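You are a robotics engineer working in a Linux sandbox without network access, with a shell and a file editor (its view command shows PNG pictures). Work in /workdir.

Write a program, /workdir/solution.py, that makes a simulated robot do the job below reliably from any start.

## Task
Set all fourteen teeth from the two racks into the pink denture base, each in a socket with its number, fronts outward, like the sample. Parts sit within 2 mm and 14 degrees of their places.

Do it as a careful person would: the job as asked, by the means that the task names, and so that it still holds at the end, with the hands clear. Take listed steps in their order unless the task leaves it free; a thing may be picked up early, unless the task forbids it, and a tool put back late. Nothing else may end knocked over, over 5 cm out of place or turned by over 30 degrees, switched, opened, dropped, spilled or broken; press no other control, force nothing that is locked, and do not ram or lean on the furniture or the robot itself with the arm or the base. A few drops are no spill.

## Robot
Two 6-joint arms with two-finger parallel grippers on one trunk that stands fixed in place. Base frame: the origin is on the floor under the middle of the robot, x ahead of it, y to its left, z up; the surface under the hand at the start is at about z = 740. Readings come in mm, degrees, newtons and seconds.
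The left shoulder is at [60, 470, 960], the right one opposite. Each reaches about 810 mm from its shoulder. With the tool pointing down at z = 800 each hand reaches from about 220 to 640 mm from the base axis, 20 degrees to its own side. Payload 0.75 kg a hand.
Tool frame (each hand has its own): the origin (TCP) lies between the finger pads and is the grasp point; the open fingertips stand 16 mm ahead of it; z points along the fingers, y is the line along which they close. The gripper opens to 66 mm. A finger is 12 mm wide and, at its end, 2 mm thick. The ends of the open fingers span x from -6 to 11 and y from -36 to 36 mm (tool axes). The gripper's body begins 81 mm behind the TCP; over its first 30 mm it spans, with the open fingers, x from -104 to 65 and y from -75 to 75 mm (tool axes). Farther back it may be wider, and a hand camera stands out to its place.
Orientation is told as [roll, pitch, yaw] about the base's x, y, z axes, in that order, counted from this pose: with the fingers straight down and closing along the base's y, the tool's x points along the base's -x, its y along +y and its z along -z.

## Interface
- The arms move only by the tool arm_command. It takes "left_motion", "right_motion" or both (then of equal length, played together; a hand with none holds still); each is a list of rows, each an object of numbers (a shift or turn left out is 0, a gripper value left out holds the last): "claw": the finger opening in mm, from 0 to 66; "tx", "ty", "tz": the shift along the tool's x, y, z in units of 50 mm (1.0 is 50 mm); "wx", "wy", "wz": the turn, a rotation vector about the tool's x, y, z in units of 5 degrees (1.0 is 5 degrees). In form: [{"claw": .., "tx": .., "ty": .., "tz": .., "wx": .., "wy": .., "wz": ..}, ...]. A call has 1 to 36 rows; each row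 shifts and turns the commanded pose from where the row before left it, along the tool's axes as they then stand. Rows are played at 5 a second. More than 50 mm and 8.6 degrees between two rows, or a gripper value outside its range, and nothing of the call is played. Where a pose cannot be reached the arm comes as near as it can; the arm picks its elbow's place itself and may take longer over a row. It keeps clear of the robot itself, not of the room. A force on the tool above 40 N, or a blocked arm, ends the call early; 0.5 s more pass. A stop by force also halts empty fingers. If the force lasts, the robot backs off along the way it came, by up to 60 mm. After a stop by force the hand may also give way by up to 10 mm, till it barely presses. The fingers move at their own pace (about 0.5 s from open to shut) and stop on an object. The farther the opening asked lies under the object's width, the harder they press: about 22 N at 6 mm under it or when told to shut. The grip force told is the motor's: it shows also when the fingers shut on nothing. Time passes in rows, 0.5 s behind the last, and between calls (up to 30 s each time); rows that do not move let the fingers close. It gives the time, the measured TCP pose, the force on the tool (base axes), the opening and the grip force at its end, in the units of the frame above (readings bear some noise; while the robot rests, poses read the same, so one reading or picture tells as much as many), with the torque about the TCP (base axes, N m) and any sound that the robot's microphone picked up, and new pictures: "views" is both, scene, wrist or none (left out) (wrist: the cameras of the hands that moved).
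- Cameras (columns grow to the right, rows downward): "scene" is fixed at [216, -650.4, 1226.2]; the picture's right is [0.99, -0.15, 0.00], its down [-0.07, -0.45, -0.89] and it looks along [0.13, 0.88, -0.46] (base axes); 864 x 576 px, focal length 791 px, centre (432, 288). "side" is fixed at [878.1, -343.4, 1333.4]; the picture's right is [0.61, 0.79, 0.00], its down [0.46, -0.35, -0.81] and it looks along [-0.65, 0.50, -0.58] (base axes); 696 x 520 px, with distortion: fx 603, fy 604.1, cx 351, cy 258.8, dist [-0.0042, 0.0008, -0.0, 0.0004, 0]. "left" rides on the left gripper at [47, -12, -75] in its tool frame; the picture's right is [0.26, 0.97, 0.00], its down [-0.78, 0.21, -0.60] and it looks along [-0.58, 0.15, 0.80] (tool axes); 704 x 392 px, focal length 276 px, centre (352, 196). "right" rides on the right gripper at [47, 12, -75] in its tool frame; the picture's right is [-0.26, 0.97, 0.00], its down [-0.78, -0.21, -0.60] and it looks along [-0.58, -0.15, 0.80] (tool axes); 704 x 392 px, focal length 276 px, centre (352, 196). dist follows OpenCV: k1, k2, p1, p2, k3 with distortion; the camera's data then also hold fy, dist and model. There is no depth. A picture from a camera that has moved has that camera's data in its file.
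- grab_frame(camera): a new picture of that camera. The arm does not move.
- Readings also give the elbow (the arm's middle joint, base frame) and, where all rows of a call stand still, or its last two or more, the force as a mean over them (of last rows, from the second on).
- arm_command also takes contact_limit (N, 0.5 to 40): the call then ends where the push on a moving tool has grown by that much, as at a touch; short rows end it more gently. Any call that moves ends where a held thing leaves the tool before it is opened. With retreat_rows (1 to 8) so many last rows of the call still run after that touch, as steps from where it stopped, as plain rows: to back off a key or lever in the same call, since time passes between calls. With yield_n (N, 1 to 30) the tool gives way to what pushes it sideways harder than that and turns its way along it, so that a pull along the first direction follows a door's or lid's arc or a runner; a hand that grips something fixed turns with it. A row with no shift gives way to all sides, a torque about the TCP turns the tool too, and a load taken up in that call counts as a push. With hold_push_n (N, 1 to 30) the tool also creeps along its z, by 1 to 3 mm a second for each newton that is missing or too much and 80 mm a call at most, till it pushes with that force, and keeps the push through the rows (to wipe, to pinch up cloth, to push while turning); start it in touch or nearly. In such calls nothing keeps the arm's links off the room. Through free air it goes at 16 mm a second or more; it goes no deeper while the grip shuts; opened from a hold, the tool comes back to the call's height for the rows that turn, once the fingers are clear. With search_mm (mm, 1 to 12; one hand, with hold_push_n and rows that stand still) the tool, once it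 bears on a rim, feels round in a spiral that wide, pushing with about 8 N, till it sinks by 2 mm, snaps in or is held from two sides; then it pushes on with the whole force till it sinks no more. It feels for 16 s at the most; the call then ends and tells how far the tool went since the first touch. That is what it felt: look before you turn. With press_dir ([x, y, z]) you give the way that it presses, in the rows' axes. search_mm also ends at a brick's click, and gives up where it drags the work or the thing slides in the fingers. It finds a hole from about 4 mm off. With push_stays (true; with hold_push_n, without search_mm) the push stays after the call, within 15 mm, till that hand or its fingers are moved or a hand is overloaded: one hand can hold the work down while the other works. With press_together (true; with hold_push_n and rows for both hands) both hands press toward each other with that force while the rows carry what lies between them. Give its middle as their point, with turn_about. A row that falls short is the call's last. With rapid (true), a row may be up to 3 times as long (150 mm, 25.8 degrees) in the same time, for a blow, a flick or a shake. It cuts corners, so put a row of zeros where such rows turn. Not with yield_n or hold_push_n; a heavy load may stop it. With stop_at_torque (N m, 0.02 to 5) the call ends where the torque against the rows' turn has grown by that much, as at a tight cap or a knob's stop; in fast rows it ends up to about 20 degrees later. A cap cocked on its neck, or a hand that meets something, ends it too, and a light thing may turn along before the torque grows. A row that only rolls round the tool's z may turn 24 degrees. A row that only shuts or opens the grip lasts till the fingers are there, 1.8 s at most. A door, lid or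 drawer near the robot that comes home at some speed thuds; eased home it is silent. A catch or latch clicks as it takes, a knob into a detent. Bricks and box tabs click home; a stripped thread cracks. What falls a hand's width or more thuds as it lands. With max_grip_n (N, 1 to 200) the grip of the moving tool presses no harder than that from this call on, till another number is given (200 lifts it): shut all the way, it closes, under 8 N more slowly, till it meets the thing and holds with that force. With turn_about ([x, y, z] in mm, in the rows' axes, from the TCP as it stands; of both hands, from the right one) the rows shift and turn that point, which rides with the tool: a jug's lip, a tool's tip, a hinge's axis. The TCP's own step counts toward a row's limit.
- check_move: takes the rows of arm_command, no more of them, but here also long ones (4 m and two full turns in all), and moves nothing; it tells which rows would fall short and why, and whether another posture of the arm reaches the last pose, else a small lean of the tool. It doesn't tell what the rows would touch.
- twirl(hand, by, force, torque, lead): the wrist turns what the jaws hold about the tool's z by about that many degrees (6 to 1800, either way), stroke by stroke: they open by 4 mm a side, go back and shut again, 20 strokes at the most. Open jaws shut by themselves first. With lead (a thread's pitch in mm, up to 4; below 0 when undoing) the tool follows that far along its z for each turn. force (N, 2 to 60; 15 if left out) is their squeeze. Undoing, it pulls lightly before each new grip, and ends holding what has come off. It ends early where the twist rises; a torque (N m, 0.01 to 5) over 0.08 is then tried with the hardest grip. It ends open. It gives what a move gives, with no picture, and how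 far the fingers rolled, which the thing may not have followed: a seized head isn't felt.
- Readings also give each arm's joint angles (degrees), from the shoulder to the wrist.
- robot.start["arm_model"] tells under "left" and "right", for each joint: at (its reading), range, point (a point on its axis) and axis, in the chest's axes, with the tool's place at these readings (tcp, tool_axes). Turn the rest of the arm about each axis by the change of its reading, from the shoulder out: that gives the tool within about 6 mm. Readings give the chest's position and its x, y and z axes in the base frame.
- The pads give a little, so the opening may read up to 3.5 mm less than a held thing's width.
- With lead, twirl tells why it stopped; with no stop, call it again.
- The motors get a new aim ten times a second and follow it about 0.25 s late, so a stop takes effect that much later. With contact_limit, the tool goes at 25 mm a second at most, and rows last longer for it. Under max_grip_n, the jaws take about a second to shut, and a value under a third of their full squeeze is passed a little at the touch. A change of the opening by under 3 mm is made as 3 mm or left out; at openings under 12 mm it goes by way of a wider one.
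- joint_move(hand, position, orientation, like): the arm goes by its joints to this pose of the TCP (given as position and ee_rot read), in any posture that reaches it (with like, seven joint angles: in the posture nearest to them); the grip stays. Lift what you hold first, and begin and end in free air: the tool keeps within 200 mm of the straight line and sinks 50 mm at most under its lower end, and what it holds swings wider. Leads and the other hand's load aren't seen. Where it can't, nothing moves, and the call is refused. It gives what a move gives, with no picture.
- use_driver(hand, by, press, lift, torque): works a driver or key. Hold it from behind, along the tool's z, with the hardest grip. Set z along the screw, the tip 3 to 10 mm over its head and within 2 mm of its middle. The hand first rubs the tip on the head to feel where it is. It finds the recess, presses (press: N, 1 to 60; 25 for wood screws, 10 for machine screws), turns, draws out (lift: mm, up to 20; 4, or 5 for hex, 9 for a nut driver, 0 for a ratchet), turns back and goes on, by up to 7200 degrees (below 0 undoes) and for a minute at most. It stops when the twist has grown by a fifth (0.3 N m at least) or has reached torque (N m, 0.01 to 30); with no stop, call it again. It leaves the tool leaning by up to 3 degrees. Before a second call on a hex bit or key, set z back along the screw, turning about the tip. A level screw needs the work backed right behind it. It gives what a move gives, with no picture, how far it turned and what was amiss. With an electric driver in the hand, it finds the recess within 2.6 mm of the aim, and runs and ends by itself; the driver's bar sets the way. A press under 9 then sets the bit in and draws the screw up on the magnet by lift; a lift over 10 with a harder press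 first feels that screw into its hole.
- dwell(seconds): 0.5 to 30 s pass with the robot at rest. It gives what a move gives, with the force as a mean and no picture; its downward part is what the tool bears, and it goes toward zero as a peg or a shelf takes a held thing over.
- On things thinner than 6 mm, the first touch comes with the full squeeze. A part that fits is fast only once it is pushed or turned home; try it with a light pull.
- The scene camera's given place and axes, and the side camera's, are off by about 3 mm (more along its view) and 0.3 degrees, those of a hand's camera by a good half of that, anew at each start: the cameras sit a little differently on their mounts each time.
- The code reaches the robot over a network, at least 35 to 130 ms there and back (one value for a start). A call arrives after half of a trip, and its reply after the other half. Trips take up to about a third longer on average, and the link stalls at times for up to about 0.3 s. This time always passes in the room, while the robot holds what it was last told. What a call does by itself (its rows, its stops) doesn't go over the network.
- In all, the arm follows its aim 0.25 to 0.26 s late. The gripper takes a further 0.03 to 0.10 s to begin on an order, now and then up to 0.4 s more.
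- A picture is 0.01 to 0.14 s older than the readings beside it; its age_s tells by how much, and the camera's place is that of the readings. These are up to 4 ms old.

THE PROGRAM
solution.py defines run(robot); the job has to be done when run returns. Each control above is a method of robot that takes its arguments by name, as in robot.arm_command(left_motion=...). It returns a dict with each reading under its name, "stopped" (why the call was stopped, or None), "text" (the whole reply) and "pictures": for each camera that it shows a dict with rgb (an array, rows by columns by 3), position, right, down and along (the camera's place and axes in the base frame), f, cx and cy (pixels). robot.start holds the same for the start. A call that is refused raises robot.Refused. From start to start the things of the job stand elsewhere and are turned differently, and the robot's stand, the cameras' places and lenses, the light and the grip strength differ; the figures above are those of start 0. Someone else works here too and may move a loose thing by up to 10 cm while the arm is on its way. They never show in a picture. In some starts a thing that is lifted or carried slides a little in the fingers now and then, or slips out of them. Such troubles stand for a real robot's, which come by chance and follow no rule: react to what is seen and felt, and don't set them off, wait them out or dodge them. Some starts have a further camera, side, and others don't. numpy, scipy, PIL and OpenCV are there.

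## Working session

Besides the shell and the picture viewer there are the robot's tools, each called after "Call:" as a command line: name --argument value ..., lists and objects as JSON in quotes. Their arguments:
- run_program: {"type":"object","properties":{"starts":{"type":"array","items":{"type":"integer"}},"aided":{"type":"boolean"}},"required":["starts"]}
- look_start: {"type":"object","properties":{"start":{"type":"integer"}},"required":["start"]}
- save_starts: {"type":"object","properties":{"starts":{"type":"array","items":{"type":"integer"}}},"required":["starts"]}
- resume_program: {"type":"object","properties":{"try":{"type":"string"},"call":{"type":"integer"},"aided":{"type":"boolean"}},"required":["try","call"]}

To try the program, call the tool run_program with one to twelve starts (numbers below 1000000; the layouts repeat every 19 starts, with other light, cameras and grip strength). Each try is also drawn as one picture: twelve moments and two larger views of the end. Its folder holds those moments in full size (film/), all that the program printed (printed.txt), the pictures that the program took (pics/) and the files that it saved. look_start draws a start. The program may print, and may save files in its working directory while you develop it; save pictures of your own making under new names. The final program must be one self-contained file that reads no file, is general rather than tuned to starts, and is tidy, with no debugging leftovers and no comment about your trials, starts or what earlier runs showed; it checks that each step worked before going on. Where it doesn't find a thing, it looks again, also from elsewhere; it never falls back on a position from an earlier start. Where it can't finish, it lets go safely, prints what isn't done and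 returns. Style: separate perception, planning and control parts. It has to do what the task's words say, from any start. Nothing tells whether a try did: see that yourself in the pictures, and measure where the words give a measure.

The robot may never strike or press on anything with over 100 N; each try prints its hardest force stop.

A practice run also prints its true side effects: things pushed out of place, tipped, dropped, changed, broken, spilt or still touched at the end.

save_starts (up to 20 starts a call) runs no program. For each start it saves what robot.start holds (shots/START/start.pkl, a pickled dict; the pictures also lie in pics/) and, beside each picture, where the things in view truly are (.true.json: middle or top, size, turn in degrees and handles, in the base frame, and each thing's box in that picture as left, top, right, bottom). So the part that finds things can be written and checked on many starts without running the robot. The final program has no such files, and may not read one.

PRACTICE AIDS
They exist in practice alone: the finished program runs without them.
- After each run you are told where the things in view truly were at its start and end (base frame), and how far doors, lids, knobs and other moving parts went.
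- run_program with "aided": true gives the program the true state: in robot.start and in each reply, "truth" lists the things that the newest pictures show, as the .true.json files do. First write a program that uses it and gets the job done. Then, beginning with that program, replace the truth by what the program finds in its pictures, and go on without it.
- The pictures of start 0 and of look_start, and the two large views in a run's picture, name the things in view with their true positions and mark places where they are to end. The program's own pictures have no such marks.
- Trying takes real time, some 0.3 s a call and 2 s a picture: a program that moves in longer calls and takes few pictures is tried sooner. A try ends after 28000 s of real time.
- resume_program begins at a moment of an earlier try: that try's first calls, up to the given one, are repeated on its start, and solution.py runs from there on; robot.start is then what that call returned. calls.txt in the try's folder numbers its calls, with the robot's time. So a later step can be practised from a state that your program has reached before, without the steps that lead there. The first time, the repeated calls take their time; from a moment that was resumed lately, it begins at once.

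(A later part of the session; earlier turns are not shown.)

```bash
cd /workdir; cat src/f_fit.py src/f_seat.py src/g_table.py
```

```text
# ======================================================================================
# Perception: fitting a tooth's shape to pictures
# ======================================================================================

HOPELESS = 0.66     # where a rough fit leaves more than this unexplained, there is no tooth


def blurred(images, sigma):
    """Blur a stack of images with any number of channels."""
    return cv2.GaussianBlur(images.reshape(-1, *images.shape[2:]), (0, 0), sigma).reshape(images.shape)


def widened(masks, radius):
    return np.array([grown(mask, radius) > 0 for mask in masks])


def fill_in(images, known):
    """Spread the known pixels of a stack of images over the others."""
    weights = known[..., None].astype(np.float32)
    layers = np.concatenate([images * weights, weights], -1)
    spread = sum(share * np.array([cv2.GaussianBlur(layer, (0, 0), sigma) for layer in layers])
                 for sigma, share in ((1.0, 1.0), (2.0, 1e-2), (4.0, 1e-4), (12.0, 1e-6)))
    return np.where(known[..., None], images, spread[..., :-1] / (spread[..., -1:] + 1e-14))


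def silhouettes(view, teeth):
    """A mask of what some teeth, given as (shape, pose), cover in a view."""
    mask = np.zeros(view.rgb.shape[:2], np.uint8)
    for shape, frame in teeth:
        outline = view.project(carry(frame, shape.surface[::2]))
        if np.abs(outline).max() < 3 * view.size[0]:
            cv2.fillConvexPoly(mask, cv2.convexHull(np.round(outline * 8).astype(np.int32)), 1, shift=3)
    return mask


@dataclass
class Surroundings:
    """What may hide parts of a tooth: other teeth, as (shape, pose), and the gum of the base."""
    teeth: tuple = ()
    base: np.ndarray = None

    def sunk(self, points, directions):
        """Whether the rays that end at some points have passed through the top of the gum."""
        if self.base is None:
            return np.zeros(len(points), bool)
        points, directions = carry(inverse(self.base), points), directions @ self.base[:3, :3]
        crossings = points - directions * points[:, 2:] / np.minimum(directions[:, 2:], -0.05)
        return (points[:, 2] < 0) & (gap(crossings[:, None], GUM_LINE).min(1) < GUM_WIDTH / 2)


@dataclass(eq=False)
class Match:
    """A shape near an expected pose, and how badly it fits some pictures there."""
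    shape: Shape
    expected: np.ndarray
    hinge: np.ndarray       # the axes, in the tooth's frame, along and about which it may be off
    spread: tuple           # by how much it may be off
    change: np.ndarray = field(default_factory=lambda: np.zeros(6))
    offsets: np.ndarray = None      # for each view, pixels by which it lies off its calibration
    cost: float = np.inf
    handicap: float = 1.0   # a factor on the cost, where this kind of tooth is not expected
    lead: float = np.inf    # how many times worse the best different match was

    @property
    def frame(self):
        return self.expected @ self.hinge @ motion(self.change) @ inverse(self.hinge)

    @property
    def middle(self):
        return carry(self.frame, (0, 0, self.shape.height / 2))

    @property
    def score(self):
        return self.cost * self.handicap

    @property
    def lies(self):
        return tilt_of(self.frame) >= 45

    def resembles(self, other, degrees):
        change = inverse(self.frame) @ other.frame
        return other.shape is self.shape and length(self.middle - other.middle) < 4 and any(
            length(step_of(change @ turn('z', yaw))[3:]) < degrees for yaw in range(0, 360, self.shape.period))


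class Patches:
    """The parts of some views round a place, to be compared with drawings of a tooth.

    A drawing is the background, filled in from around the tooth, with the shape laid over it,
    shaded by whatever light fits best.  Brightness, yellowness and redness are compared.
    """

    CHANNELS = np.array([[0.3, 0.5, 1], [0.6, 0.5, -1], [0.1, -1, 0]], np.float32)
    NOISE = np.array([0.045, 0.02, 0.04], np.float32)
    BLUR = (0.75, 1.1)      # of brightness and of colour, in pixels
    STIFFNESS = np.diag([0.1, 20, 20, 20] + [100] * 7).astype(np.float32)       # against uneven light
    DOUBT = 8.0             # the cost of being off by as much as expected

    def __init__(self, views, corners, surroundings=Surroundings(), slack=0.8):
        """corners enclose the place; other teeth are disregarded; each view may be off by slack pixels."""
        self.views, self.surroundings, self.slack = views, surroundings, slack
        outlines = np.array([view.project(corners) for view in views])
        size = np.minimum(np.ptp(outlines, axis=1).max(0).astype(int) + 10, 150)
        starts = np.round((outlines.min(1) + outlines.max(1) - size) / 2).astype(int)
        self.pixels = starts[:, None, None] + np.indices(size).T
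        self.area = size.prod()
        self.image = blurred(self.cut([view.colour for view in views]) @ self.CHANNELS, 0.5)
        hidden = self.cut([view.finger_mask | (grown(silhouettes(view, surroundings.teeth), 1) > 0) for view in views])
        self.usable = ~hidden & [np.all((own >= 0) & (own < view.size), -1) for view, own in zip(views, self.pixels)]
        smooth = blurred(self.image, 0.8)
        ratio = smooth[..., 1] / (smooth[..., 0] + 0.1)
        usual = np.median(ratio, axis=(1, 2), keepdims=True)
        marked = 0.45 * np.percentile(ratio - usual, 96, axis=(1, 2), keepdims=True)
        self.ivory = (ratio - usual > np.clip(marked, 0.04, 0.1)) & (smooth[..., 2] < 0.3 * smooth[..., 0])
        self.palest = np.stack([np.minimum(usual.ravel(), 0.05) + 0.08, np.zeros(len(views))], -1)
        self.separate(self.ivory)

    def cut(self, images):
        cells = [np.clip(pixels, 0, view.size - 1) for view, pixels in zip(self.views, self.pixels)]
        return np.array([image[cell[..., 1], cell[..., 0]] for image, cell in zip(images, cells)])

    def cover(self, shape, frame, offsets=None):
        """The pixels that a shape covers."""
        return self.draw(shape, frame, self.cast(shape, frame, offsets))[..., 0] > 0.5

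    def outline(self, matches):
        """What some matches cover, with the ivory that adjoins it."""
        covered = np.any([self.cover(match.shape, match.frame, match.offsets) for match in matches], axis=0)
        return covered | (self.ivory & widened(covered, 2))

    def separate(self, teeth):
        """Fill in the background behind a mask."""
        self.background = fill_in(self.image, self.usable & ~widened(teeth, 3))
        self.weights = (self.usable[..., None] / self.NOISE).astype(np.float32)

    def cast(self, shape, frame, offsets):
        """The rays that meet a shape: their pixels, directions, first and deepest points, and widths."""
        pixels = self.pixels if offsets is None else self.pixels - offsets[:, None, None]
        directions = np.vstack([view.rays(own).reshape(-1, 3) for view, own in zip(self.views, pixels)])
        origins = np.repeat([view.camera[:3, 3] for view in self.views], self.area, axis=0)
        rays, first, deepest = shape.trace(carry(inverse(frame), origins), directions @ frame[:3, :3])
        seen = ~self.surroundings.sunk(origins[rays] + first[:, None] * directions[rays], directions[rays])
        rays, first, deepest = rays[seen], first[seen], deepest[seen]
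        origins, directions = origins[rays], directions[rays]
        widths = np.array([1 / view.scale_at(frame[:3, 3]) for view in self.views])[rays // self.area]
        return rays, directions, origins + first[:, None] * directions, origins + deepest[:, None] * directions, widths

    def draw(self, shape, frame, cast):
        """Images of the terms that the shading is made of; the first is how much of a pixel is covered."""
        rays, directions, first, deepest, widths = cast
        back = inverse(frame)
        cover = np.clip(0.5 - shape.lookup(carry(back, deepest))[:, 0] / widths / 1.2, 0, 1)
        points, directions = carry(back, first), directions @ frame[:3, :3]
        values = shape.lookup(points)
        facing = np.maximum(-(values[:, 1:4] * directions).sum(1), 0.35)
        points = points + directions * np.clip(values[:, 0] / facing, -0.6, 0.3)[:, None]
        values = shape.lookup(points)
        x, y, z = frame[:3, :3] @ unit(values[:, 1:4]).T
        shelter = np.maximum(values[:, 4] + 0.36 * values[:, 0] - 0.4, 0) * (points[:, 2] > 10)
        terms = np.zeros((self.usable.size, len(self.STIFFNESS)), np.float32)
        terms[rays] = (cover * np.array([np.ones_like(x), x, y, z, x * y, x * z, y * z, x * x - y * y, z * z - 0.3,
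                                         4 * shelter, points[:, 2] / 10 - 1])).T
        return terms.reshape(*self.usable.shape, -1)

    def layers(self, terms, light):
        """The lit tooth and what it leaves of the background, each blurred as the three channels are."""
        both = np.stack([(terms @ light[:, None, :, None])[..., 0], terms[..., 0]], -1)
        sharp, soft = (blurred(both, sigma) for sigma in self.BLUR)
        tooth, cover = np.moveaxis(np.stack([sharp, soft, soft], -1), -2, 0)
        return tooth, (1 - cover) * self.background

    def illuminate(self, terms):
        """The light and tint that fit best, the misfit that is left, and each pixel's trust."""
        count = len(self.views)
        basis = blurred(terms, self.BLUR[0])
        wanted = (self.image[..., 0] - (1 - basis[..., 0]) * self.background[..., 0]).reshape(count, -1, 1)
        basis, trust = basis.reshape(count, self.area, -1), np.ones_like(self.image)
        for _ in range(2):
            weights = trust * self.weights ** 2
            weighted = (basis * weights[..., 0].reshape(count, -1, 1)).swapaxes(1, 2)
            light = np.linalg.solve(weighted @ basis + self.STIFFNESS, weighted @ wanted)[..., 0]
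            tooth, rest = self.layers(terms, light)
            tint = (weights * tooth * (self.image - rest)).sum((1, 2)) / ((weights * tooth ** 2).sum((1, 2)) + 1e-6)
            tint = np.c_[np.ones(count), np.clip(tint[:, 1:], self.palest, (0.6, 0.2))].astype(np.float32)[:, None, None]
            misfit = (tooth * tint + rest - self.image) * self.weights
            trust = 1 / (1 + misfit ** 2 / 4)
        return light, tint, misfit, trust, basis

    def slopes(self, match, free, cast, light, tint, trust, basis):
        """How the misfit changes with the free coordinates of a match, less what the light could explain."""
        def drawing(step):
            frame = replace(match, change=match.change + step).frame
            tooth, rest = self.layers(self.draw(match.shape, frame, cast), light)
            return tooth * tint + rest

        count, root, start = len(self.views), self.weights * np.sqrt(trust), drawing(0)
        steps = np.diag([0.1] * 3 + [1.0] * 3)[free]
        columns = np.stack([(drawing(step) - start) * root / float(step.sum()) for step in steps], -1)
        columns = columns.reshape(count, self.area, 3, -1)
        basis = basis * root[..., 0].reshape(count, -1, 1)
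        across = basis.swapaxes(1, 2)
        columns[:, :, 0] -= basis @ np.linalg.solve(across @ basis + self.STIFFNESS, across @ columns[:, :, 0])
        return columns.reshape(count, -1, len(free))

    def refine(self, match, rounds=6):
        """Improve a match."""
        count, free = len(self.views), np.flatnonzero(match.spread)
        scales = np.r_[np.take(match.spread, free), np.full(2 * count, self.slack)]
        x = np.r_[match.change[free], np.zeros(2 * count) if match.offsets is None else match.offsets.ravel()] / scales
        best = None
        for remaining in range(rounds, -1, -1):
            change, offsets = np.split(x * scales, [len(free)])
            match = replace(match, change=change @ np.eye(6)[free], offsets=offsets.reshape(-1, 2))
            cast = self.cast(match.shape, match.frame, match.offsets)
            light, tint, misfit, trust, basis = self.illuminate(self.draw(match.shape, match.frame, cast))
            match.cost = float(4 * np.log1p(misfit ** 2 / 4).sum() + self.DOUBT * x @ x)
            gain = np.inf if best is None else best.cost - match.cost
            best = match if gain > 0 else best
            if not remaining or abs(gain) < 0.001 * match.cost:
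                return best
            slopes = self.slopes(match, free, cast, light, tint, trust, basis)
            jacobian = np.zeros((count, slopes.shape[1], len(x)), np.float32)
            jacobian[..., :len(free)] = slopes
            for index, view in enumerate(self.views):
                across = (match.expected @ match.hinge)[:3, :3].T @ view.camera[:3, :2] / view.scale_at(match.middle)
                jacobian[index, :, len(free) + 2 * index:][:, :2] = slopes[index, :, :3] @ across
            jacobian = jacobian.reshape(-1, len(x)) * scales
            x = x - 1.2 * np.linalg.solve(jacobian.T @ jacobian + self.DOUBT * np.eye(len(x)),
                                          jacobian.T @ (misfit * np.sqrt(trust)).ravel() + self.DOUBT * x)

    def contest(self, matches, likeness=12):
        """Refine rival matches, dropping the poor and the duplicate ones; the best comes first."""
        for rounds, survivors in ((1, 20), (2, 10), (4, 6), (6, 6)):
            ranked = sorted((self.refine(match, rounds) for match in matches), key=lambda match: match.score)
            matches = []
            for match in ranked:
                if len(matches) < survivors and not any(match.resembles(other, likeness) for other in matches):
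                    matches.append(match)
            self.separate(self.outline([match for match in matches[:2] if match.cost < 1.5 * matches[0].cost]))
        return matches

    def unexplained(self, match):
        """The cost of a match as a share of the cost of there being no tooth."""
        return match.cost / (4 * np.log1p(((self.background - self.image) * self.weights) ** 2 / 4).sum())


def hull(frame, margin=0.0):
    """Points that enclose any tooth in a pose."""
    ring = [carry(turn('z', yaw), (5.5 + margin, 0, 0)) for yaw in range(0, 360, 45)]
    return carry(frame, [point + z * UP for point in ring for z in (-1 - margin, 18 + margin)])


def upright(shape, foot, yaw):
    """The guess that a tooth stands, on the table if its foot is low enough."""
    if foot[2] > TABLE_Z + 7:
        return Match(shape, standing(*foot, yaw), shift(0, 0, 8), (2, 2, 2, 15, 15, 40))
    return Match(shape, standing(*foot[:2], TABLE_Z, yaw), shift(0, 0, 8), (2, 2, 0.9, 0, 0, 40),
                 np.eye(6)[2] * np.clip(foot[2] - TABLE_Z, -3, 3))


def lying(shape, place, direction, roll=0, tilt=82):
    """The guess that a tooth lies with its crown in some direction, on the table if the place is low enough."""
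    frame = standing(*place, direction) @ turn('y', tilt) @ turn('z', roll) @ shift(0, 0, -10)
    drop = carry(frame, shape.surface)[:, 2].min() - TABLE_Z
    spread = (0.7, 2, 2, 25, 5, 15) if drop < 8 else (2, 2, 2, 25, 15, 25)
    return Match(shape, shift(0, 0, -drop * (drop < 8)) @ frame, standing(0, 0, 10, -roll), spread)


def lying_guesses(shape, place, direction):
    """On each of its four faces; an incisor can also rest on the hollow of its back."""
    attitudes = [(roll, 82) for roll in range(0, shape.period, 90)] + [(270, 110)] * ('incisor' in shape.kind)
    return [lying(shape, place, direction + way, *attitude) for attitude in attitudes for way in (0, 180)]


def match_standing(views, place, handicaps, surroundings):
    patches = Patches(views, hull(shift(*place - 10 * UP), 4), surroundings)
    matches = patches.contest([upright(SHAPES['premolar'], place - (SPOT_Z - TABLE_Z) * UP, 0)])
    if patches.unexplained(matches[0]) < HOPELESS:
        rough = matches[0]
        patches = Patches(views, hull(rough.frame, 1), surroundings)
        patches.separate(patches.outline([rough]))
        matches = patches.contest([replace(upright(SHAPES[kind], rough.frame[:3, 3], yaw), handicap=handicap)
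                                   for kind, handicap in handicaps.items() for yaw in range(0, SHAPES[kind].period, 30)])
    return matches, patches.unexplained(matches[0])


def match_lying(views, place, handicaps, surroundings):
    """The shadow under a lying tooth makes its kind less sure, so handicaps count twice."""
    patches = Patches(views, hull(shift(*place - 8 * UP), 6), surroundings)
    matches = patches.contest([lying(SHAPES['premolar'], place, direction) for direction in range(0, 360, 30)])
    if patches.unexplained(matches[0]) < HOPELESS:
        middle, direction = carry(matches[0].frame, (0, 0, 10)), heading(matches[0].frame[:3, 2])
        matches = patches.contest([replace(guess, handicap=handicap ** 2) for kind, handicap in handicaps.items()
                                   for guess in lying_guesses(SHAPES[kind], middle, direction)])
    return matches, patches.unexplained(matches[0])


def recognise(views, place, handicaps, surroundings):
    """The likeliest way in which a tooth stands or lies near a place, and how much that leaves unexplained.

    handicaps gives the kinds to try, each with a factor on its cost.
    """
    results = []
    for matcher in (match_standing, match_lying)[::1 if abs(place[2] - SPOT_Z) < 3 else -1]:
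        results.append(matcher(views, place, handicaps, surroundings))
        if results[-1][1] < 0.2:
            break
    (best, *others), unexplained = min(results, key=lambda result: result[1])
    lead = min((other.score / best.score for other in others if not other.resembles(best, 35)), default=np.inf)
    return replace(best, lead=lead), unexplained


def look_again(view, tooth, surroundings):
    """A tooth's pose as one view shows it, if it has only shifted a little; and how well that fits."""
    patches = Patches([view], hull(tooth.frame, 3), surroundings, slack=0.01)
    match = Match(tooth.shape, tooth.frame, inverse(tooth.frame) @ shift(*tooth.middle), (2, 2, 0.01, 0, 0, 2))
    for _ in range(2):
        match = patches.refine(match)
        patches.separate(patches.outline([match]))
    return match, patches.unexplained(match)


def fit_in_hand(view, shape, expected, spread):
    """The pose of a held tooth in the tool's frame, and how well that fits.

    spread is told about the grip: across the camera's line of sight, from finger to finger, and along it.
    """
    patches = Patches([view.from_frame(view.tool)], hull(expected, 2), slack=0.05)
    sight = turn('y', heading((FINGERTIP - view.calibration.mount[:3, 3])[[2, 0]]))
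    guess = Match(shape, expected, inverse(expected) @ shift(*GRIP_POINT) @ sight, spread)
    starts = [replace(guess, change=np.r_[0, 0, 0, 1.2 * np.multiply(way, spread[3:5]), 0])
              for way in ((0, 0), (1, 0), (-1, 0), (0, 1), (0, -1))]
    patches.separate(np.any([patches.cover(shape, start.frame) for start in starts], axis=0))
    match = patches.contest(starts, 4)[0]
    return match, patches.unexplained(match)


# ======================================================================================
# Perception: the teeth in the base
# ======================================================================================

def crowns_in(sockets, base=np.eye(4)):
    return [(SEATED_SHAPES[socket.kind], base @ socket.seat) for socket in sockets]


def crown_share(views, socket, filled):
    """How much ivory most of some views, in the base's frame, show where a socket's crown would be."""
    shares, others = [], crowns_in(other for other in filled if other is not socket)
    for view in views:
        core = morphed(cv2.MORPH_ERODE, silhouettes(view, crowns_in([socket])), 2) > grown(silhouettes(view, others), 1)
        core &= ~view.finger_mask
        red, green, _ = view.colour[core].T + 0.04
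        if core.sum() >= 15:
            shares.append(np.mean(view.yellowness[core] - 0.2 * np.log(red / green) > 0.035))
    return sorted(shares)[len(shares) // 3] if shares else np.nan


def crown_rise(view, socket, filled):
    """How far above its place a view, in the base's frame, shows the top of a crown; None if it cannot tell."""
    shape, teeth = SHAPES[socket.kind], seated_teeth(filled)
    spots, faces, rays = crown_outline(shape, socket.seat, view.camera[:3, 3], 12, 0.15)
    top = ((faces * unit(UP - rays * rays[:, 2:])).sum(1) > 0.6) & (rays[:, 2] > -0.9)
    top &= view.shows(spots) & view.shows(spots + 3 * UP)
    top[top] = ~(blocked(teeth, (spots + faces)[top], rays[top]) | blocked(teeth, (spots + faces)[top], -rays[top]))
    if top.sum() < 4:
        return None
    rises = np.arange(-3.5, 6.1, 0.25)
    pixels = view.project(spots[top][:, None] + rises[:, None] * UP)
    red, green, blue = (np.log(sample(layer, pixels) + 0.05).mean(0) for layer in np.moveaxis(view.colour, -1, 0))
    profile = np.stack([green / 4, green - blue, (red - green) / 2], -1)
    return rises[length(ndimage.gaussian_filter1d(profile, 2, axis=0, order=1, mode='nearest')).argmax()]


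def doubtful_seats(views, filled, votes_needed):
    """The sockets in which some views, in the base's frame, show no crown; or, where votes are needed, none right down."""
    def votes(socket):
        rises = [crown_rise(view, socket, filled) for view in views]
        return sum(1 if -0.5 <= rise <= 2 else -1.5 for rise in rises if rise is not None)

    note('seats', len(views), [(s.name, '%.2f' % crown_share(views, s, filled), votes(s)) for s in filled if s in votes_needed or crown_share(views, s, filled) < 0.6])  #DEV
    return [socket for socket in filled if crown_share(views, socket, filled) < 0.45
            or (socket in votes_needed and votes(socket) < votes_needed[socket])]


def stray_spots(view, filled, on_plate):
    """The pixels at the middles of ivory things on the base, other than its seated teeth; the view is in its frame.

    The plate round the gum is nearly the colour of a tooth, so spots on it mean little.
    """
    ring = carry(turn('z', np.arange(0, 360, 5)), (BASE_RADIUS - 5, 0, -PALATE_DEPTH))
    rounds = (GUM_LINE[:, None] + carry(turn('z', np.arange(0, 360, 45)), (GUM_WIDTH / 2 - 1.5, 0, -1))).reshape(-1, 3)
    outline = np.vstack([ring, ring + 14 * UP] if on_plate else [rounds, rounds - 7 * UP])
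    within = np.zeros(view.rgb.shape[:2], np.uint8)
    cv2.fillConvexPoly(within, cv2.convexHull(view.project(outline).astype(np.int32)), 1)
    if not on_plate:
        within &= closed(view.pink, round(7 * view.scale_at(np.zeros(3))))
    plate = np.median(sample(view.yellowness, view.project(ring[view.shows(ring)])))
    red, green, _ = np.moveaxis(cv2.GaussianBlur(view.colour, (0, 0), 0.8), -1, 0)
    ivory = (view.yellowness > max(plate, 0.06) + 0.03) & (green > 0.17) & (red < 1.25 * green) & ~view.finger_mask
    ivory &= within > grown(silhouettes(view, crowns_in(filled)), 2)
    return blobs(opened(ivory, 2), 12 * view.scale_at(np.zeros(3)) ** 2)[0]


def find_strays(views, filled, on_plate=False):
    """Where some views, in the base's frame, show teeth on the base that are not seated."""
    sightings, places = [(view, stray_spots(view, filled, on_plate)) for view in views], []
    for view, pixels in sightings:
        for guess in view.on_level(pixels, 0):
            place, _ = locate_spot(sightings, guess)
            if place is not None and abs(place[2]) < 16 and all(length(place - other) > 8 for other in places):
                places.append(place)
    return places


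# ======================================================================================
# Perception: what stands on the table
# ======================================================================================

MAP_CELL = 2.0
MAP_CORNER = np.array([60.0, -560.0, TABLE_Z])
MAP_POINTS = MAP_CORNER + MAP_CELL * np.indices((420, 560, 1))[..., 0].transpose(1, 2, 0)


def map_cells(points):
    cells = np.clip((points[..., :2] - MAP_CORNER[:2]) / MAP_CELL + 0.5, 0, np.subtract(MAP_POINTS.shape[:2], 1))
    return tuple(np.moveaxis(cells.astype(int), -1, 0))


def shade_map(views):
    """How bright each of MAP_POINTS is in most views, as a share of the table round it; 0 if unseen."""
    layers = []
    for view in views:
        seen = view.shows(MAP_POINTS) & (gap(MAP_POINTS, view.camera[:3, 3]) < 330)
        grey = sample(view.colour.min(2), view.project(MAP_POINTS)) * seen
        table = cv2.morphologyEx(cv2.medianBlur(grey, 5), cv2.MORPH_CLOSE, np.ones((61, 61), np.uint8))
        layers.append(np.where(seen, grey / np.maximum(table, 0.6), np.inf))
        view.forget()
    middle = np.isfinite(layers).sum(0, keepdims=True) // 2
    return np.nan_to_num(np.take_along_axis(np.sort(layers, axis=0), middle, 0)[0], posinf=0).astype(np.float32)


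def map_table(views):
    """Masks over MAP_POINTS of the racks, and of all else that does not look like bare table."""
    shade = closed(shade_map(views), 1)
    racks = np.zeros(shade.shape, np.uint8)
    for outline in cv2.findContours(opened(closed(shade < 0.55, 3), 6), cv2.RETR_LIST, cv2.CHAIN_APPROX_SIMPLE)[0]:
        width, span = np.sort(cv2.minAreaRect(outline)[1]) * MAP_CELL
        if 35 < width < 68 and 130 < span < 200:
            cv2.fillConvexPoly(racks, cv2.convexHull(outline), 1)
    return racks > 0, closed(opened((shade < 0.86) & (grown(racks, 6) == 0), 3), 12) > 0
```

```bash
cd /workdir; cat src/bb_teeth.py src/d_base.py src/e_spot.py; cat dev/wrap.py dev/build.sh dev/kv.py dev/sm.sh
```

```text
# Each crown is a blend of lumps with hollows cut out of it.  Both are rounded boxes: the middle's
# y and z, half width, half depth, height below and above the middle, squareness of the level and
# of the upright section, and how y leans with z.
CROWNS = {
    'central incisor': (
        [(-0.05, 11.94, 3.14, 2.84, 5.87, 3.37, 2.93, 3.29, 0.07),
         (-1.09, 13.44, 3.45, 1.09, 4.14, 3.3, 3.3, 2.75, -0.07)],
        [(3.33, 15.35, 5.09, 3.35, 6.56, 4.26, 2.99, 2.57, -0.13)]),
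    'lateral incisor': (
        [(0.2, 11.84, 2.39, 3.04, 5.19, 3.31, 2.91, 3.54, 0.13),
         (-1.18, 13.48, 2.57, 1, 3.61, 2.79, 3.51, 2.91, 0.02)],
        [(4.58, 14.22, 4.85, 4.38, 5.72, 4.59, 2.95, 2.3, -0.14)]),
    'canine': (
        [(-0.32, 10.45, 3.03, 3.34, 4.24, 5.68, 2.31, 2.22, -0.11),
         (-0.87, 11.8, 3.07, 2.37, 4.54, 5.86, 2.34, 2.35, -0.08)],
        [(3.03, 16.64, 4.11, 2.2, 5.58, 3.59, 2.74, 2.5, -0.11)]),
    'premolar': (
        [(0, 11.17, 2.96, 4.1, 4.31, 4.53, 2.63, 2.69, 0)],
        [(0, 18.81, 100, 3.69, 5, 5, 1, 1, 0)]),
    'molar': (
        [(0, 11.34, 4.49, 4.89, 4.54, 4.38, 2.97, 3.18, 0)],
        [(0, 18.77, 100, 5.44, 5, 5, 1, 1, 0),
         (0, 19.5, 6.63, 100, 5, 5, 1, 1, 0)]),
}
ROOT_PLAY = (1.12, 0.22)        # how far the root lies inside its socket's rim, at its tip and top


def rounded_box(x, y, z, numbers):
    """About how far the points of a grid are from the surface of a lump."""
    middle_y, middle_z, wide, deep, below, above, level, upright, lean = numbers
    y, z = y - middle_y - lean * (z - middle_z), z - middle_z
    size = (np.abs(x / wide) ** level + np.abs(y / deep) ** level) ** (upright / level)
    size = (size + np.abs(z / np.where(z < 0, below, above)) ** upright) ** (1 / upright)
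    return (size - 1) / (length(np.stack(np.gradient(size, Shape.STEP), -1)) + 1e-3)


class Shape:
    """A kind of tooth.  Its frame is at the root's tip, with z up and the front toward -y."""

    STEP = 0.25
    CORNER = np.array([-6.5, -7.0, -1.5])
    COUNTS = np.array([53, 57, 87])

    def __init__(self, kind, lumps, hollows, cut=0.0):
        """cut is how much of the root is left out."""
        self.kind = kind
        self.period = 180 if 'molar' in kind else 360       # the turn after which it looks the same
        x, y, z = np.ix_(*[low + self.STEP * np.arange(count) for low, count in zip(self.CORNER, self.COUNTS)])
        crown = -0.35 * np.logaddexp.reduce([-rounded_box(x, y, z, lump) / 0.35 for lump in lumps])
        for hollow in hollows:
            crown = 0.1 * np.logaddexp(crown / 0.1, -rounded_box(x, y, z, hollow) / 0.1)
        depth, front, back = next(row[3:6] for row in SOCKET_TABLE if row[6] == kind)
        slant = (back - front) / depth / 2
        sides = np.maximum((np.abs(x) - (front + back) / 4 - slant * y) / np.hypot(1, slant), np.abs(y) - depth / 2)
        walls = np.maximum(sides + np.interp(z, (0, ROOT_LENGTH), ROOT_PLAY), z - ROOT_LENGTH)
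        self.distances = np.maximum(np.minimum(crown, walls), cut - z).astype(np.float32)
        normals = unit(np.stack(np.gradient(self.distances), -1))
        shelter = ndimage.gaussian_filter(np.clip(0.5 - self.distances / self.STEP, 0, 1), 1.0 / self.STEP)
        self.table = np.concatenate([self.distances[..., None], normals, shelter[..., None]], -1).reshape(-1, 5)

    @cached_property
    def surface(self):
        """Points all over the tooth."""
        cells = np.argwhere(np.abs(self.distances[::2, ::2, ::2]) < self.STEP) * 2
        values = self.table[np.ravel_multi_index(cells.T, self.COUNTS)]
        return self.CORNER + cells * self.STEP - values[:, :1] * values[:, 1:4]

    @cached_property
    def height(self):
        return self.surface[:, 2].max()

    def cells(self, points):
        return np.clip((points - self.CORNER) / self.STEP, 0, self.COUNTS - 1.001)

    def lookup(self, points):
        """For each point: its distance from the surface, the normal, and how sheltered it is."""
        cells = self.cells(points)
        whole = cells.astype(int)
        strides = np.array([self.COUNTS[1] * self.COUNTS[2], self.COUNTS[2], 1])
        values = self.table[(np.indices((2, 2, 2)).T @ strides)[..., None] + whole @ strides]
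        for share in (cells - whole).T[::-1, :, None].astype(np.float32):
            values = values[0] + share * (values[1] - values[0])
        return values

    def trace(self, origins, directions):
        """Follow rays: which come near the tooth, and how far it is to their first and deepest points."""
        with np.errstate(divide='ignore'):
            ends = (np.array([self.CORNER + 1, self.CORNER + self.COUNTS * self.STEP - 1])[:, None] - origins) / directions
        near, far = ends.min(0).max(1), ends.max(0).min(1)
        rays = np.flatnonzero(far > near)
        origins, directions, near, far = origins[rays], directions[rays], near[rays], far[rays]

        def distances(along):
            cells = (self.cells(origins + along[..., None] * directions) + 0.5).astype(int)
            return self.distances[cells[..., 0], cells[..., 1], cells[..., 2]]

        along, first = near, near
        least = np.full(len(rays), 9.0)
        deepest = near
        for _ in range(22):
            distance = distances(along)
            first = np.where((distance < least) & (least > 0.0), along, first)
            deepest, least = np.where(distance < least, along, deepest), np.minimum(distance, least)
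            along = np.minimum(along + np.maximum(0.85 * distance, 0.5), far)
        keep = least < 0.8
        rays, origins, directions, first, deepest = (item[keep] for item in (rays, origins, directions, first, deepest))
        for step in (0.4, 0.2):
            trials = deepest + np.array([[-step], [0], [step]])
            values = self.lookup((origins + trials[..., None] * directions).reshape(-1, 3))[:, 0].reshape(3, -1)
            deepest = trials[values.argmin(0), np.arange(len(rays))]
        return rays, first, deepest


SHAPES = {kind: Shape(kind, *crown) for kind, crown in CROWNS.items()}
SEATED_SHAPES = {kind: Shape(kind, *crown, cut=SOCKET_DEPTH) for kind, crown in CROWNS.items()}


# ======================================================================================
# Perception: the denture base
# ======================================================================================

LIKE_THE_BASE = 0.74        # the least correlation between the base and a drawing of it


def blobs(mask, smallest):
    """The centres and areas of a mask's connected parts."""
    _, _, stats, centres = cv2.connectedComponentsWithStats(mask.astype(np.uint8))
    big = np.flatnonzero(stats[1:, cv2.CC_STAT_AREA] >= smallest) + 1
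    return centres[big], stats[big, cv2.CC_STAT_AREA]


def pink_places(view):
    """Where pink things of about the base's size are, were they as high as the base."""
    places = []
    for centre, area in zip(*blobs(cv2.morphologyEx(view.pink.astype(np.uint8), cv2.MORPH_CLOSE,
                                                    np.ones((5, 5), np.uint8)), 60)):
        place = view.on_level(centre, RIM_Z - 5)
        if 400 < area / view.scale_at(place) ** 2 < 7000:
            places.append(place)
    return places


def draw_base(yaw, eye, filled, scale, half):
    """How red the base looks on the level of its rims, to an eye at some offset, at scale pixels to the millimetre."""
    def pixels(points):
        rays = carry(turn('z', yaw), points) - eye
        return np.round(((eye - rays * eye[2] / rays[:, 2:])[:, :2] * scale + half) * 16).astype(np.int32)

    image = np.zeros((2 * half + 1, 2 * half + 1), np.uint8)
    cv2.fillPoly(image, [pixels(GUM_LINE - PALATE_DEPTH * UP)], 220, cv2.LINE_AA, 4)
    for depth, shade in ((9, 160), (4.5, 180), (0, 250)):
        cv2.polylines(image, [pixels(GUM_LINE - depth * UP)], False, shade, round(GUM_WIDTH * scale) - 1, cv2.LINE_AA, 4)
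    cv2.fillPoly(image, [pixels(socket.rim) for socket in SOCKETS], 60, cv2.LINE_AA, 4)
    for shape, seat in crowns_in(filled):
        cv2.fillConvexPoly(image, cv2.convexHull(pixels(carry(seat, shape.surface[::16]))), 20, cv2.LINE_AA, 4)
    return image.astype(np.float32)


def match_base(view, near, filled, yaws=range(0, 360, 8), sizes=(1.0,)):
    """Find the base within a few centimetres of a place: the match's quality and the base's pose.

    sizes are the apparent sizes to try, for a camera whose height is uncertain.
    """
    scale, half, span, eye = 1.5, 66, 115, view.camera[:3, 3]
    xs, ys = np.meshgrid(*2 * [np.arange(-span, span + 1) / scale])
    ground = np.dstack([near[0] + xs, near[1] + ys, np.full(xs.shape, RIM_Z)])
    seen = view.shows(ground, 0).astype(np.float32)
    above = sample(np.clip(view.redness, 0, None), view.project(ground)) * seen
    correlate = partial(cv2.matchTemplate, method=cv2.TM_CCORR)
    count, total, squares = (correlate(image, np.ones((2 * half + 1,) * 2, np.float32)) for image in (seen, above, above ** 2))

    def match(yaw, size):
        drawing = draw_base(yaw, eye - ground[span, span], filled, scale * size, half) / 250
        mean = correlate(seen, drawing) / (count + 1)
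        spreads = (correlate(seen, drawing ** 2) - count * mean ** 2 + 50) * (squares - total ** 2 / (count + 1) + 1)
        _, score, _, (column, row) = cv2.minMaxLoc((correlate(above, drawing) - mean * total) / np.sqrt(spreads))
        return score, yaw, size, ground[row + half, column + half]

    rough = max((match(yaw, 1.0) for yaw in yaws), key=lambda found: found[0])[1]
    score, yaw, size, place = max((match(yaw, size) for yaw in rough + np.arange(-9, 10, 1.5) for size in sizes),
                                  key=lambda found: found[0])
    return score, standing(*eye + (place - eye) / size, yaw)


def blocked(teeth, points, directions):
    """Whether rays from some points run into any of some teeth, given as (shape, pose)."""
    samples = (points[:, None] + np.arange(1.0, 17.0)[:, None] * directions[:, None]).reshape(-1, 3)
    hit = np.zeros(len(samples), bool)
    for shape, frame in teeth:
        near = np.flatnonzero(length(samples - carry(frame, (0, 0, 9))) < 11)
        hit[near] |= shape.lookup(carry(inverse(frame), samples[near]))[:, 0] < 0.6
    return hit.reshape(len(points), 16).any(1)


def seated_teeth(sockets):
    """Shapes and poses, in the base's frame, of the teeth that fill some sockets."""
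    return [(SHAPES[socket.kind], socket.seat) for socket in sockets]


def rim_edges(view, base, reach, filled=(), others=()):
    """Match the rims of the empty sockets.  others are further teeth, in the base's frame."""
    sockets = [socket for socket in SOCKETS if socket not in filled]
    corners = np.reshape([socket.rim for socket in sockets], (-1, 3))
    sides = np.reshape([np.roll(socket.rim, -1, 0) for socket in sockets], (-1, 3)) - corners
    points = (corners[:, None] + np.linspace(0.22, 0.78, 4)[:, None] * sides[:, None]).reshape(-1, 3)
    camera = inverse(base) @ view.camera
    pixels = view.project(points, camera)
    along = unit(view.project(points + 0.01 * np.repeat(sides, 4, 0), camera) - pixels)
    outward = along[:, ::-1] * [-1, 1]
    found, clear = find_edges(view.redness, pixels, outward, reach, 0.035)
    visible = view.shows(carry(base, points))
    visible &= ~blocked(seated_teeth(filled) + list(others), points, unit(camera[:3, 3] - points))
    clear &= visible & (sample(view.pink, found + outward) > 0.5)
    return Edges(view, points[clear], found[clear], outward[clear], visible.sum())


def crown_outline(shape, frame, eye, lowest, margin):
    """The points of a tooth, above some height on it, that an eye sees edge-on; their normals and their rays."""
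    crown = shape.surface[shape.surface[:, 2] > lowest]
    spots, faces = carry(frame, crown), shape.lookup(crown)[:, 1:4] @ frame[:3, :3].T
    rays = unit(spots - eye)
    outline = np.abs((faces * rays).sum(1)) < margin
    return spots[outline], faces[outline], rays[outline]


def crown_edges(view, base, reach, filled, others=()):
    """Match the outlines of the seated teeth where no other tooth lies before or behind them."""
    camera, teeth = inverse(base) @ view.camera, seated_teeth(filled)
    points, normals = [np.zeros((0, 3))], [np.zeros((0, 3))]
    for index, (shape, seat) in enumerate(teeth):
        spots, faces, rays = (item[::3] for item in crown_outline(shape, seat, camera[:3, 3], ROOT_LENGTH + 1.5, 0.12))
        rest = teeth[:index] + teeth[index + 1:] + list(others)
        free = ~(blocked(rest, spots + faces, rays) | blocked(rest, spots + faces, -rays))
        points.append(spots[free])
        normals.append(faces[free])
    points, normals = np.vstack(points), np.vstack(normals)
    pixels = view.project(points, camera)
    outward = unit(view.project(points + 0.01 * normals, camera) - pixels)
    found, clear = find_edges(-view.yellowness, pixels, outward, reach, 0.035)
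    visible = view.shows(carry(base, points + normals))
    clear &= visible
    return Edges(view, points[clear], found[clear], outward[clear], visible.sum())


def fit_base(view, base, spread, reaches, filled=(), others=(), focus=(0, 0)):
    """Refine the base's pose on the rims of its sockets and the outlines of its teeth, most closely round a focus.

    spread is how far each of the six coordinates may be off.  Returns the pose and the
    share of the edge points in view that agree with it, less a little where these are few.
    """
    x, agreement = np.zeros(6), 0
    for reach in reaches:
        matches = [find(view, base @ motion(x * spread), reach, filled, others) for find in (rim_edges, crown_edges)]
        weights = np.concatenate([trust * (1 + 3 * np.exp(-(gap(edges.points, focus) / 8) ** 2))
                                  for edges, trust in zip(matches, (0.8, 0.25))])

        def misfit(x):
            camera = inverse(base @ motion(x * spread)) @ view.camera
            errors = np.concatenate([edges.errors(camera) for edges in matches])
            return errors / np.sqrt(1 + (errors * 4 / reach) ** 2)

        x = least_squares(lambda x: np.r_[weights * misfit(x), x], x, max_nfev=10).x
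        agreement = np.sum(np.abs(misfit(x)) < 0.3) / (sum(edges.sought for edges in matches) + 30)
    return base @ motion(x * spread), agreement


def sight_base(view, near, within):
    """The empty base's pose as a view shows it, whether or not its camera is calibrated, and how well it agrees."""
    fits = [fit_base(view, match_base(view, place, (), sizes=(0.88, 0.94, 1.0, 1.06, 1.12))[1], (25, 25, 25, 18, 18, 18), (5, 3, 2, 1.5, 1.5))
            for place in pink_places(view) if gap(place, near) < within]
    return max(fits, key=lambda fit: fit[1], default=(None, 0))


def track_base(view, base, filled, others=(), focus=(0, 0)):
    """The base's pose in a calibrated view; None if it is not about where it was."""
    likeness, rough = match_base(view, base[:3, 3], filled, [yaw_of(base)])
    found, agreement = fit_base(view, rough, (1, 1, 0.05, 0.01, 0.01, 1), (3, 2, 1.5), filled, others, focus)
    change = step_of(inverse(base) @ found)
    note('sight', '%.2f %.2f' % (likeness, agreement), change)  #DEV
    seen = likeness > LIKE_THE_BASE or agreement > 0.25
    return found if seen and length(change[:2]) < 12 and abs(change[5]) < 9 else None


def base_among(views, near, filled):
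    """The base's pose as the best of some calibrated views shows it, if it has been moved from a place; or None."""
    matches = [match_base(view, place, filled) for view in views for place in pink_places(view) if gap(place, near) < 180]
    note('base among', np.array([100 * match[0] for match in matches]))  #DEV
    return max((match for match in matches if match[0] > LIKE_THE_BASE), key=lambda match: match[0], default=(0, None))[1]


def levelled(base):
    return standing(*base[:2, 3], RIM_Z, yaw_of(base))


# ======================================================================================
# Perception: spotting teeth
# ======================================================================================

SPOT_Z = TABLE_Z + 10.2     # the middle of a standing tooth


def ivory_spots(view):
    """The pixels at the middles of small ivory things on the table."""
    level = np.clip(view.yellowness * 300 + 128, 0, 255).astype(np.uint8)
    excess = view.yellowness - (cv2.medianBlur(level, 61) - 128.0) / 300
    red, green, _ = np.moveaxis(cv2.GaussianBlur(view.colour, (0, 0), 0.8), -1, 0)
    ivory = (excess > 0.06) & (green > 0.17) & (red > 0.95 * green) & (red < 1.25 * green)
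    near_pink = cv2.dilate(cv2.erode(view.pink.astype(np.uint8), np.ones((2, 2))), np.ones((19, 19))) > 0
    spots = []
    for centre, area in zip(*blobs(ivory, 8)):
        place = view.on_level(centre, SPOT_Z)
        distance = length(place - view.camera[:3, 3])
        solid = view.scale_at(place) ** 3 * distance / view.focal
        if (distance < view.focal * 1.4 and 18 < area / solid < 230 and view.shows(place, 8)
                and not near_pink[int(centre[1]), int(centre[0])]):
            spots.append(centre)
    view.forget()
    return np.reshape(spots, (-1, 2))


def spots_near(sightings, place, within):
    """Of some (view, pixels), the views that show a spot within some millimetres of a place, each with the nearest."""
    distances = [length(pixels - view.project(place)) / view.scale_at(place) for view, pixels in sightings]
    return {view: pixels[own.argmin()] for (view, pixels), own in zip(sightings, distances)
            if own.min(initial=np.inf) < within}


def locate_spot(sightings, place):
    """Where the rays of some (view, pixels) meet in a spot near a place, and the views that show it; if two do."""
    for within in (14, 8, 5):
        spots = spots_near(sightings, place, within)
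        if len(spots) < 2:
            return None, []
        rays = [view.rays(pixel) for view, pixel in spots.items()]
        across = [np.eye(3) - np.outer(ray, ray) for ray in rays]
        place = np.linalg.solve(sum(across) + 0.002 * np.eye(3),
                                sum(own @ view.camera[:3, 3] for own, view in zip(across, spots)) + 0.002 * place)
    return place, list(spots)


def chances_to_see(sightings, places):
    return sum(view.shows(places, 8) & (length(places - view.camera[:3, 3]) < view.focal * 1.2) for view, _ in sightings)


def gather_spots(sightings, radius):
    """Group the spots of several views by their places on the table.

    sightings is a list of (view, pixels).  Returns the groups' places, how many views saw each
    and how many could have, and the (view, group indices, pixels) of each view.
    """
    places = np.vstack([view.on_level(pixels, SPOT_Z) for view, pixels in sightings])
    owner, marks = np.repeat(range(len(sightings)), [len(pixels) for _, pixels in sightings]), []
    group, close = np.full(len(places), -1), gap(places[:, None], places) < radius
    while (support := (close & (group < 0)).sum(1) * (group < 0)).any():
        members = close[support.argmax()] & (group < 0)
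        group[members] = len(marks)
        marks.append(np.median(places[members], axis=0))
    marks = np.reshape(marks, (-1, 3))
    votes = np.array([len(set(owner[group == index])) for index in range(len(marks))])
    return marks, votes, chances_to_see(sightings, marks), [(view, group[owner == index], pixels)
                                                            for index, (view, pixels) in enumerate(sightings)]




# ---- development wrapper
import pickle as _pk, sys as _sys, time as _time, traceback as _tb, resource as _rs
np.set_printoptions(suppress=True,linewidth=220,precision=2,formatter={'float':lambda v:'%.1f'%v})
CAP=2400
class _Log:
    def __init__(s,r):
        s.r=r;s.start=r.start;s.Refused=r.Refused;s.f=open('log.pkl','wb');s.k=open('keep.pkl','wb');s.n=0;s.t=0;s.truth=[];s.put('start',{},r.start)
    def put(s,name,kw,rep):
        d={k:v for k,v in rep.items()};d['pictures']={c:dict(p,rgb=cv2.imencode('.png',np.asarray(p['rgb']))[1]) for c,p in (rep.get('pictures') or {}).items()};d['call']=name;d['kw']=kw
        for p in (rep.get('pictures') or {}).values(): p['n']=s.n
        s.t=rep.get('time',s.t)
        if rep.get('truth'): s.truth=rep['truth']
        _pk.dump(d,s.f);s.f.flush()
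        if rep.get('stopped') or 'reach' in rep.get('text','') or 'sound' in rep.get('text',''): print('#%d'%s.n,'STOP',rep.get('stopped'),[l for l in rep['text'].split('\n') if 'reach' in l or 'sound' in l],flush=True)
    def __getattr__(s,name):
        def call(**kw):
            if s.t>CAP: raise RuntimeError('time cap')
            rep=getattr(s.r,name)(**kw);s.n+=1;s.put(name,kw,rep);return rep
        return call
_run=run;_vi=View.__init__
def _init(s,p,*a): _vi(s,p,*a);s.n=p.get('n')
View.__init__=_init
_TR=[]
def note(*a):
    if a[0]=='TROUBLE':
        _TR.append(1)
        if len(_TR)>10: print(*a);raise RuntimeError('too many troubles')
    print('#%d t%.0f'%(_R.n,_R.t),*a,flush=True)
def true_of(p,rel=False):
    T=[t for t in _R.truth if t['name'] in SHAPES]
    if not T: return ''
    t=min(T,key=lambda t:length(t['centre']-p));return '| TRUE %s d%s yaw %.0f tilt %.0f'%(t['name'][:7],np.array(t['centre'])-p,t['yaw'],t['tilt'])
def keep(tag,**kw):
    if 'views' in kw: kw['views']=[dict(n=v.n,hand='left' if v.calibration.chain.shoulder[1]>0 else 'right',joints=v.joints,opening=v.opening,cal=(v.calibration.values,v.calibration.nominal_mount)) for v in kw['views']]
    if kw.get('tooth') is not None: m=kw['tooth'];kw['tooth']=dict(vars(m),shape=m.shape.kind)
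    _pk.dump(dict(tag=tag,n=_R.n,truth=_R.truth,**kw),_R.k);_R.k.flush()
def run(robot):
    global _R
    old=_sys.stdout;_sys.stdout=open('out.txt','w');t0=_time.time();c0=_time.process_time();_R=_Log(robot)
    try: _run(_R)
    except Exception: print(_tb.format_exc())
    finally:
        print('wall %.0f cpu %.0f mem %.0f'%(_time.time()-t0,_time.process_time()-c0,_rs.getrusage(0).ru_maxrss/1000));_sys.stdout.close();_sys.stdout=old;print(''.join(open('out.txt').readlines()[-3:])[-300:])
#!/bin/bash
# build.sh [dev test file ...]  -> solution.py with logging wrapper;  build.sh final -> clean
cd /workdir
if [ "$1" == final ]; then cat src/*.py | grep -v '#DEV$' > solution.py; else cat src/*.py $(for f in "$@"; do echo dev/$f.py; done) dev/wrap.py > solution.py; fi
cat src/*.py | grep -v '#DEV$' > out/lib.py; python3 -m py_compile solution.py
exec(open('/workdir/dev/lib.py').read())
def keeps(run):
    L=load(run);st=L[0];K=[]
    with open(f'/workdir/runs/{run}/keep.pkl','rb') as f:
        while 1:
            try: K.append(pickle.load(f))
            except EOFError: break
    ch={h:Chain(st['arm_model'][h],np.array(st['chest position'])) for h in('left','right')}
    class LV:
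        def __init__(s,d): s.d=d
        def __call__(s):
            d=s.d;c=Calibration(ch[d['hand']],d['cal'][1]);c.values=d['cal'][0];v=View(L[d['n']]['pictures'][d['hand']],c,d['joints'],d['opening']);v.n=d['n'];return v
    for k in K:
        k['v']=[LV(d) for d in k.get('views',[])]
        if k.get('tooth'): k['m']=Match(**dict(k['tooth'],shape=SHAPES[k['tooth']['shape']]))
    return L,K,ch
def measured(r,h): return pose(Rotation.from_euler('xyz',r[h+'_ee_rot'],degrees=True).as_matrix(),r[h+'_position'])@FINGERS_DOWN
def crop(v,c,w=60,h=60,k=3,text=''):
    im=cv2.getRectSubPix(np.clip(v.colour*190,0,255).astype(np.uint8),(w,h),(float(c[0]),float(c[1])));im=cv2.resize(im,None,fx=k,fy=k,interpolation=cv2.INTER_CUBIC)
    cv2.putText(im,text,(2,10),0,.38,(0,255,0),1);return im
def rgb(im): return np.clip(im@np.linalg.inv(Patches.CHANNELS)*190,0,255).astype(np.uint8)
def picture(P,m,k=3,text=''):
    cast=P.cast(m.shape,m.frame,m.offsets);terms=P.draw(m.shape,m.frame,cast);light,tint,mis,_,_=P.illuminate(terms);t,r=P.layers(terms,light);D=t*tint+r;out=[]
    for i,v in enumerate(P.views):
        a=cv2.resize(rgb(P.image[i]),None,fx=k,fy=k,interpolation=cv2.INTER_CUBIC);b=cv2.resize(rgb(D[i]*P.usable[i][...,None]),None,fx=k,fy=k,interpolation=cv2.INTER_CUBIC)
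        c=cv2.resize(terms[i,...,0],None,fx=k,fy=k,interpolation=cv2.INTER_CUBIC)>.5;e=c&~(cv2.erode(c.astype(np.uint8),np.ones((3,3)))>0);o=a.copy();o[e]=(0,255,255)
        out.append(np.hstack([o,b]))
    im=np.hstack(out);cv2.putText(im,text,(2,10),0,.38,(0,255,0),1);return im
#!/bin/bash
# sm.sh run from to : condensed log
awk -v a=${2:-0} -v b=${3:-99999} '{n=substr($1,2)+0; if ($1 ~ /^#/ && n>=a && n<=b) print}' /workdir/runs/$1/out.txt | grep -v ' circle \|   sink \| free 0.[0-2]\| hover 0.[3-9]\| sight \| STOP \|confirm u 0.[01]\|settled \[0.[0-9] 0' | sed -E 's/ t[0-9]+ / /; s/ \(the readings.*//; s/stopped in row//; s/ incisor//; s/\| TRUE/|/; s/the force on the tool passed its limit at//' | cut -c1-${W:-150}
```

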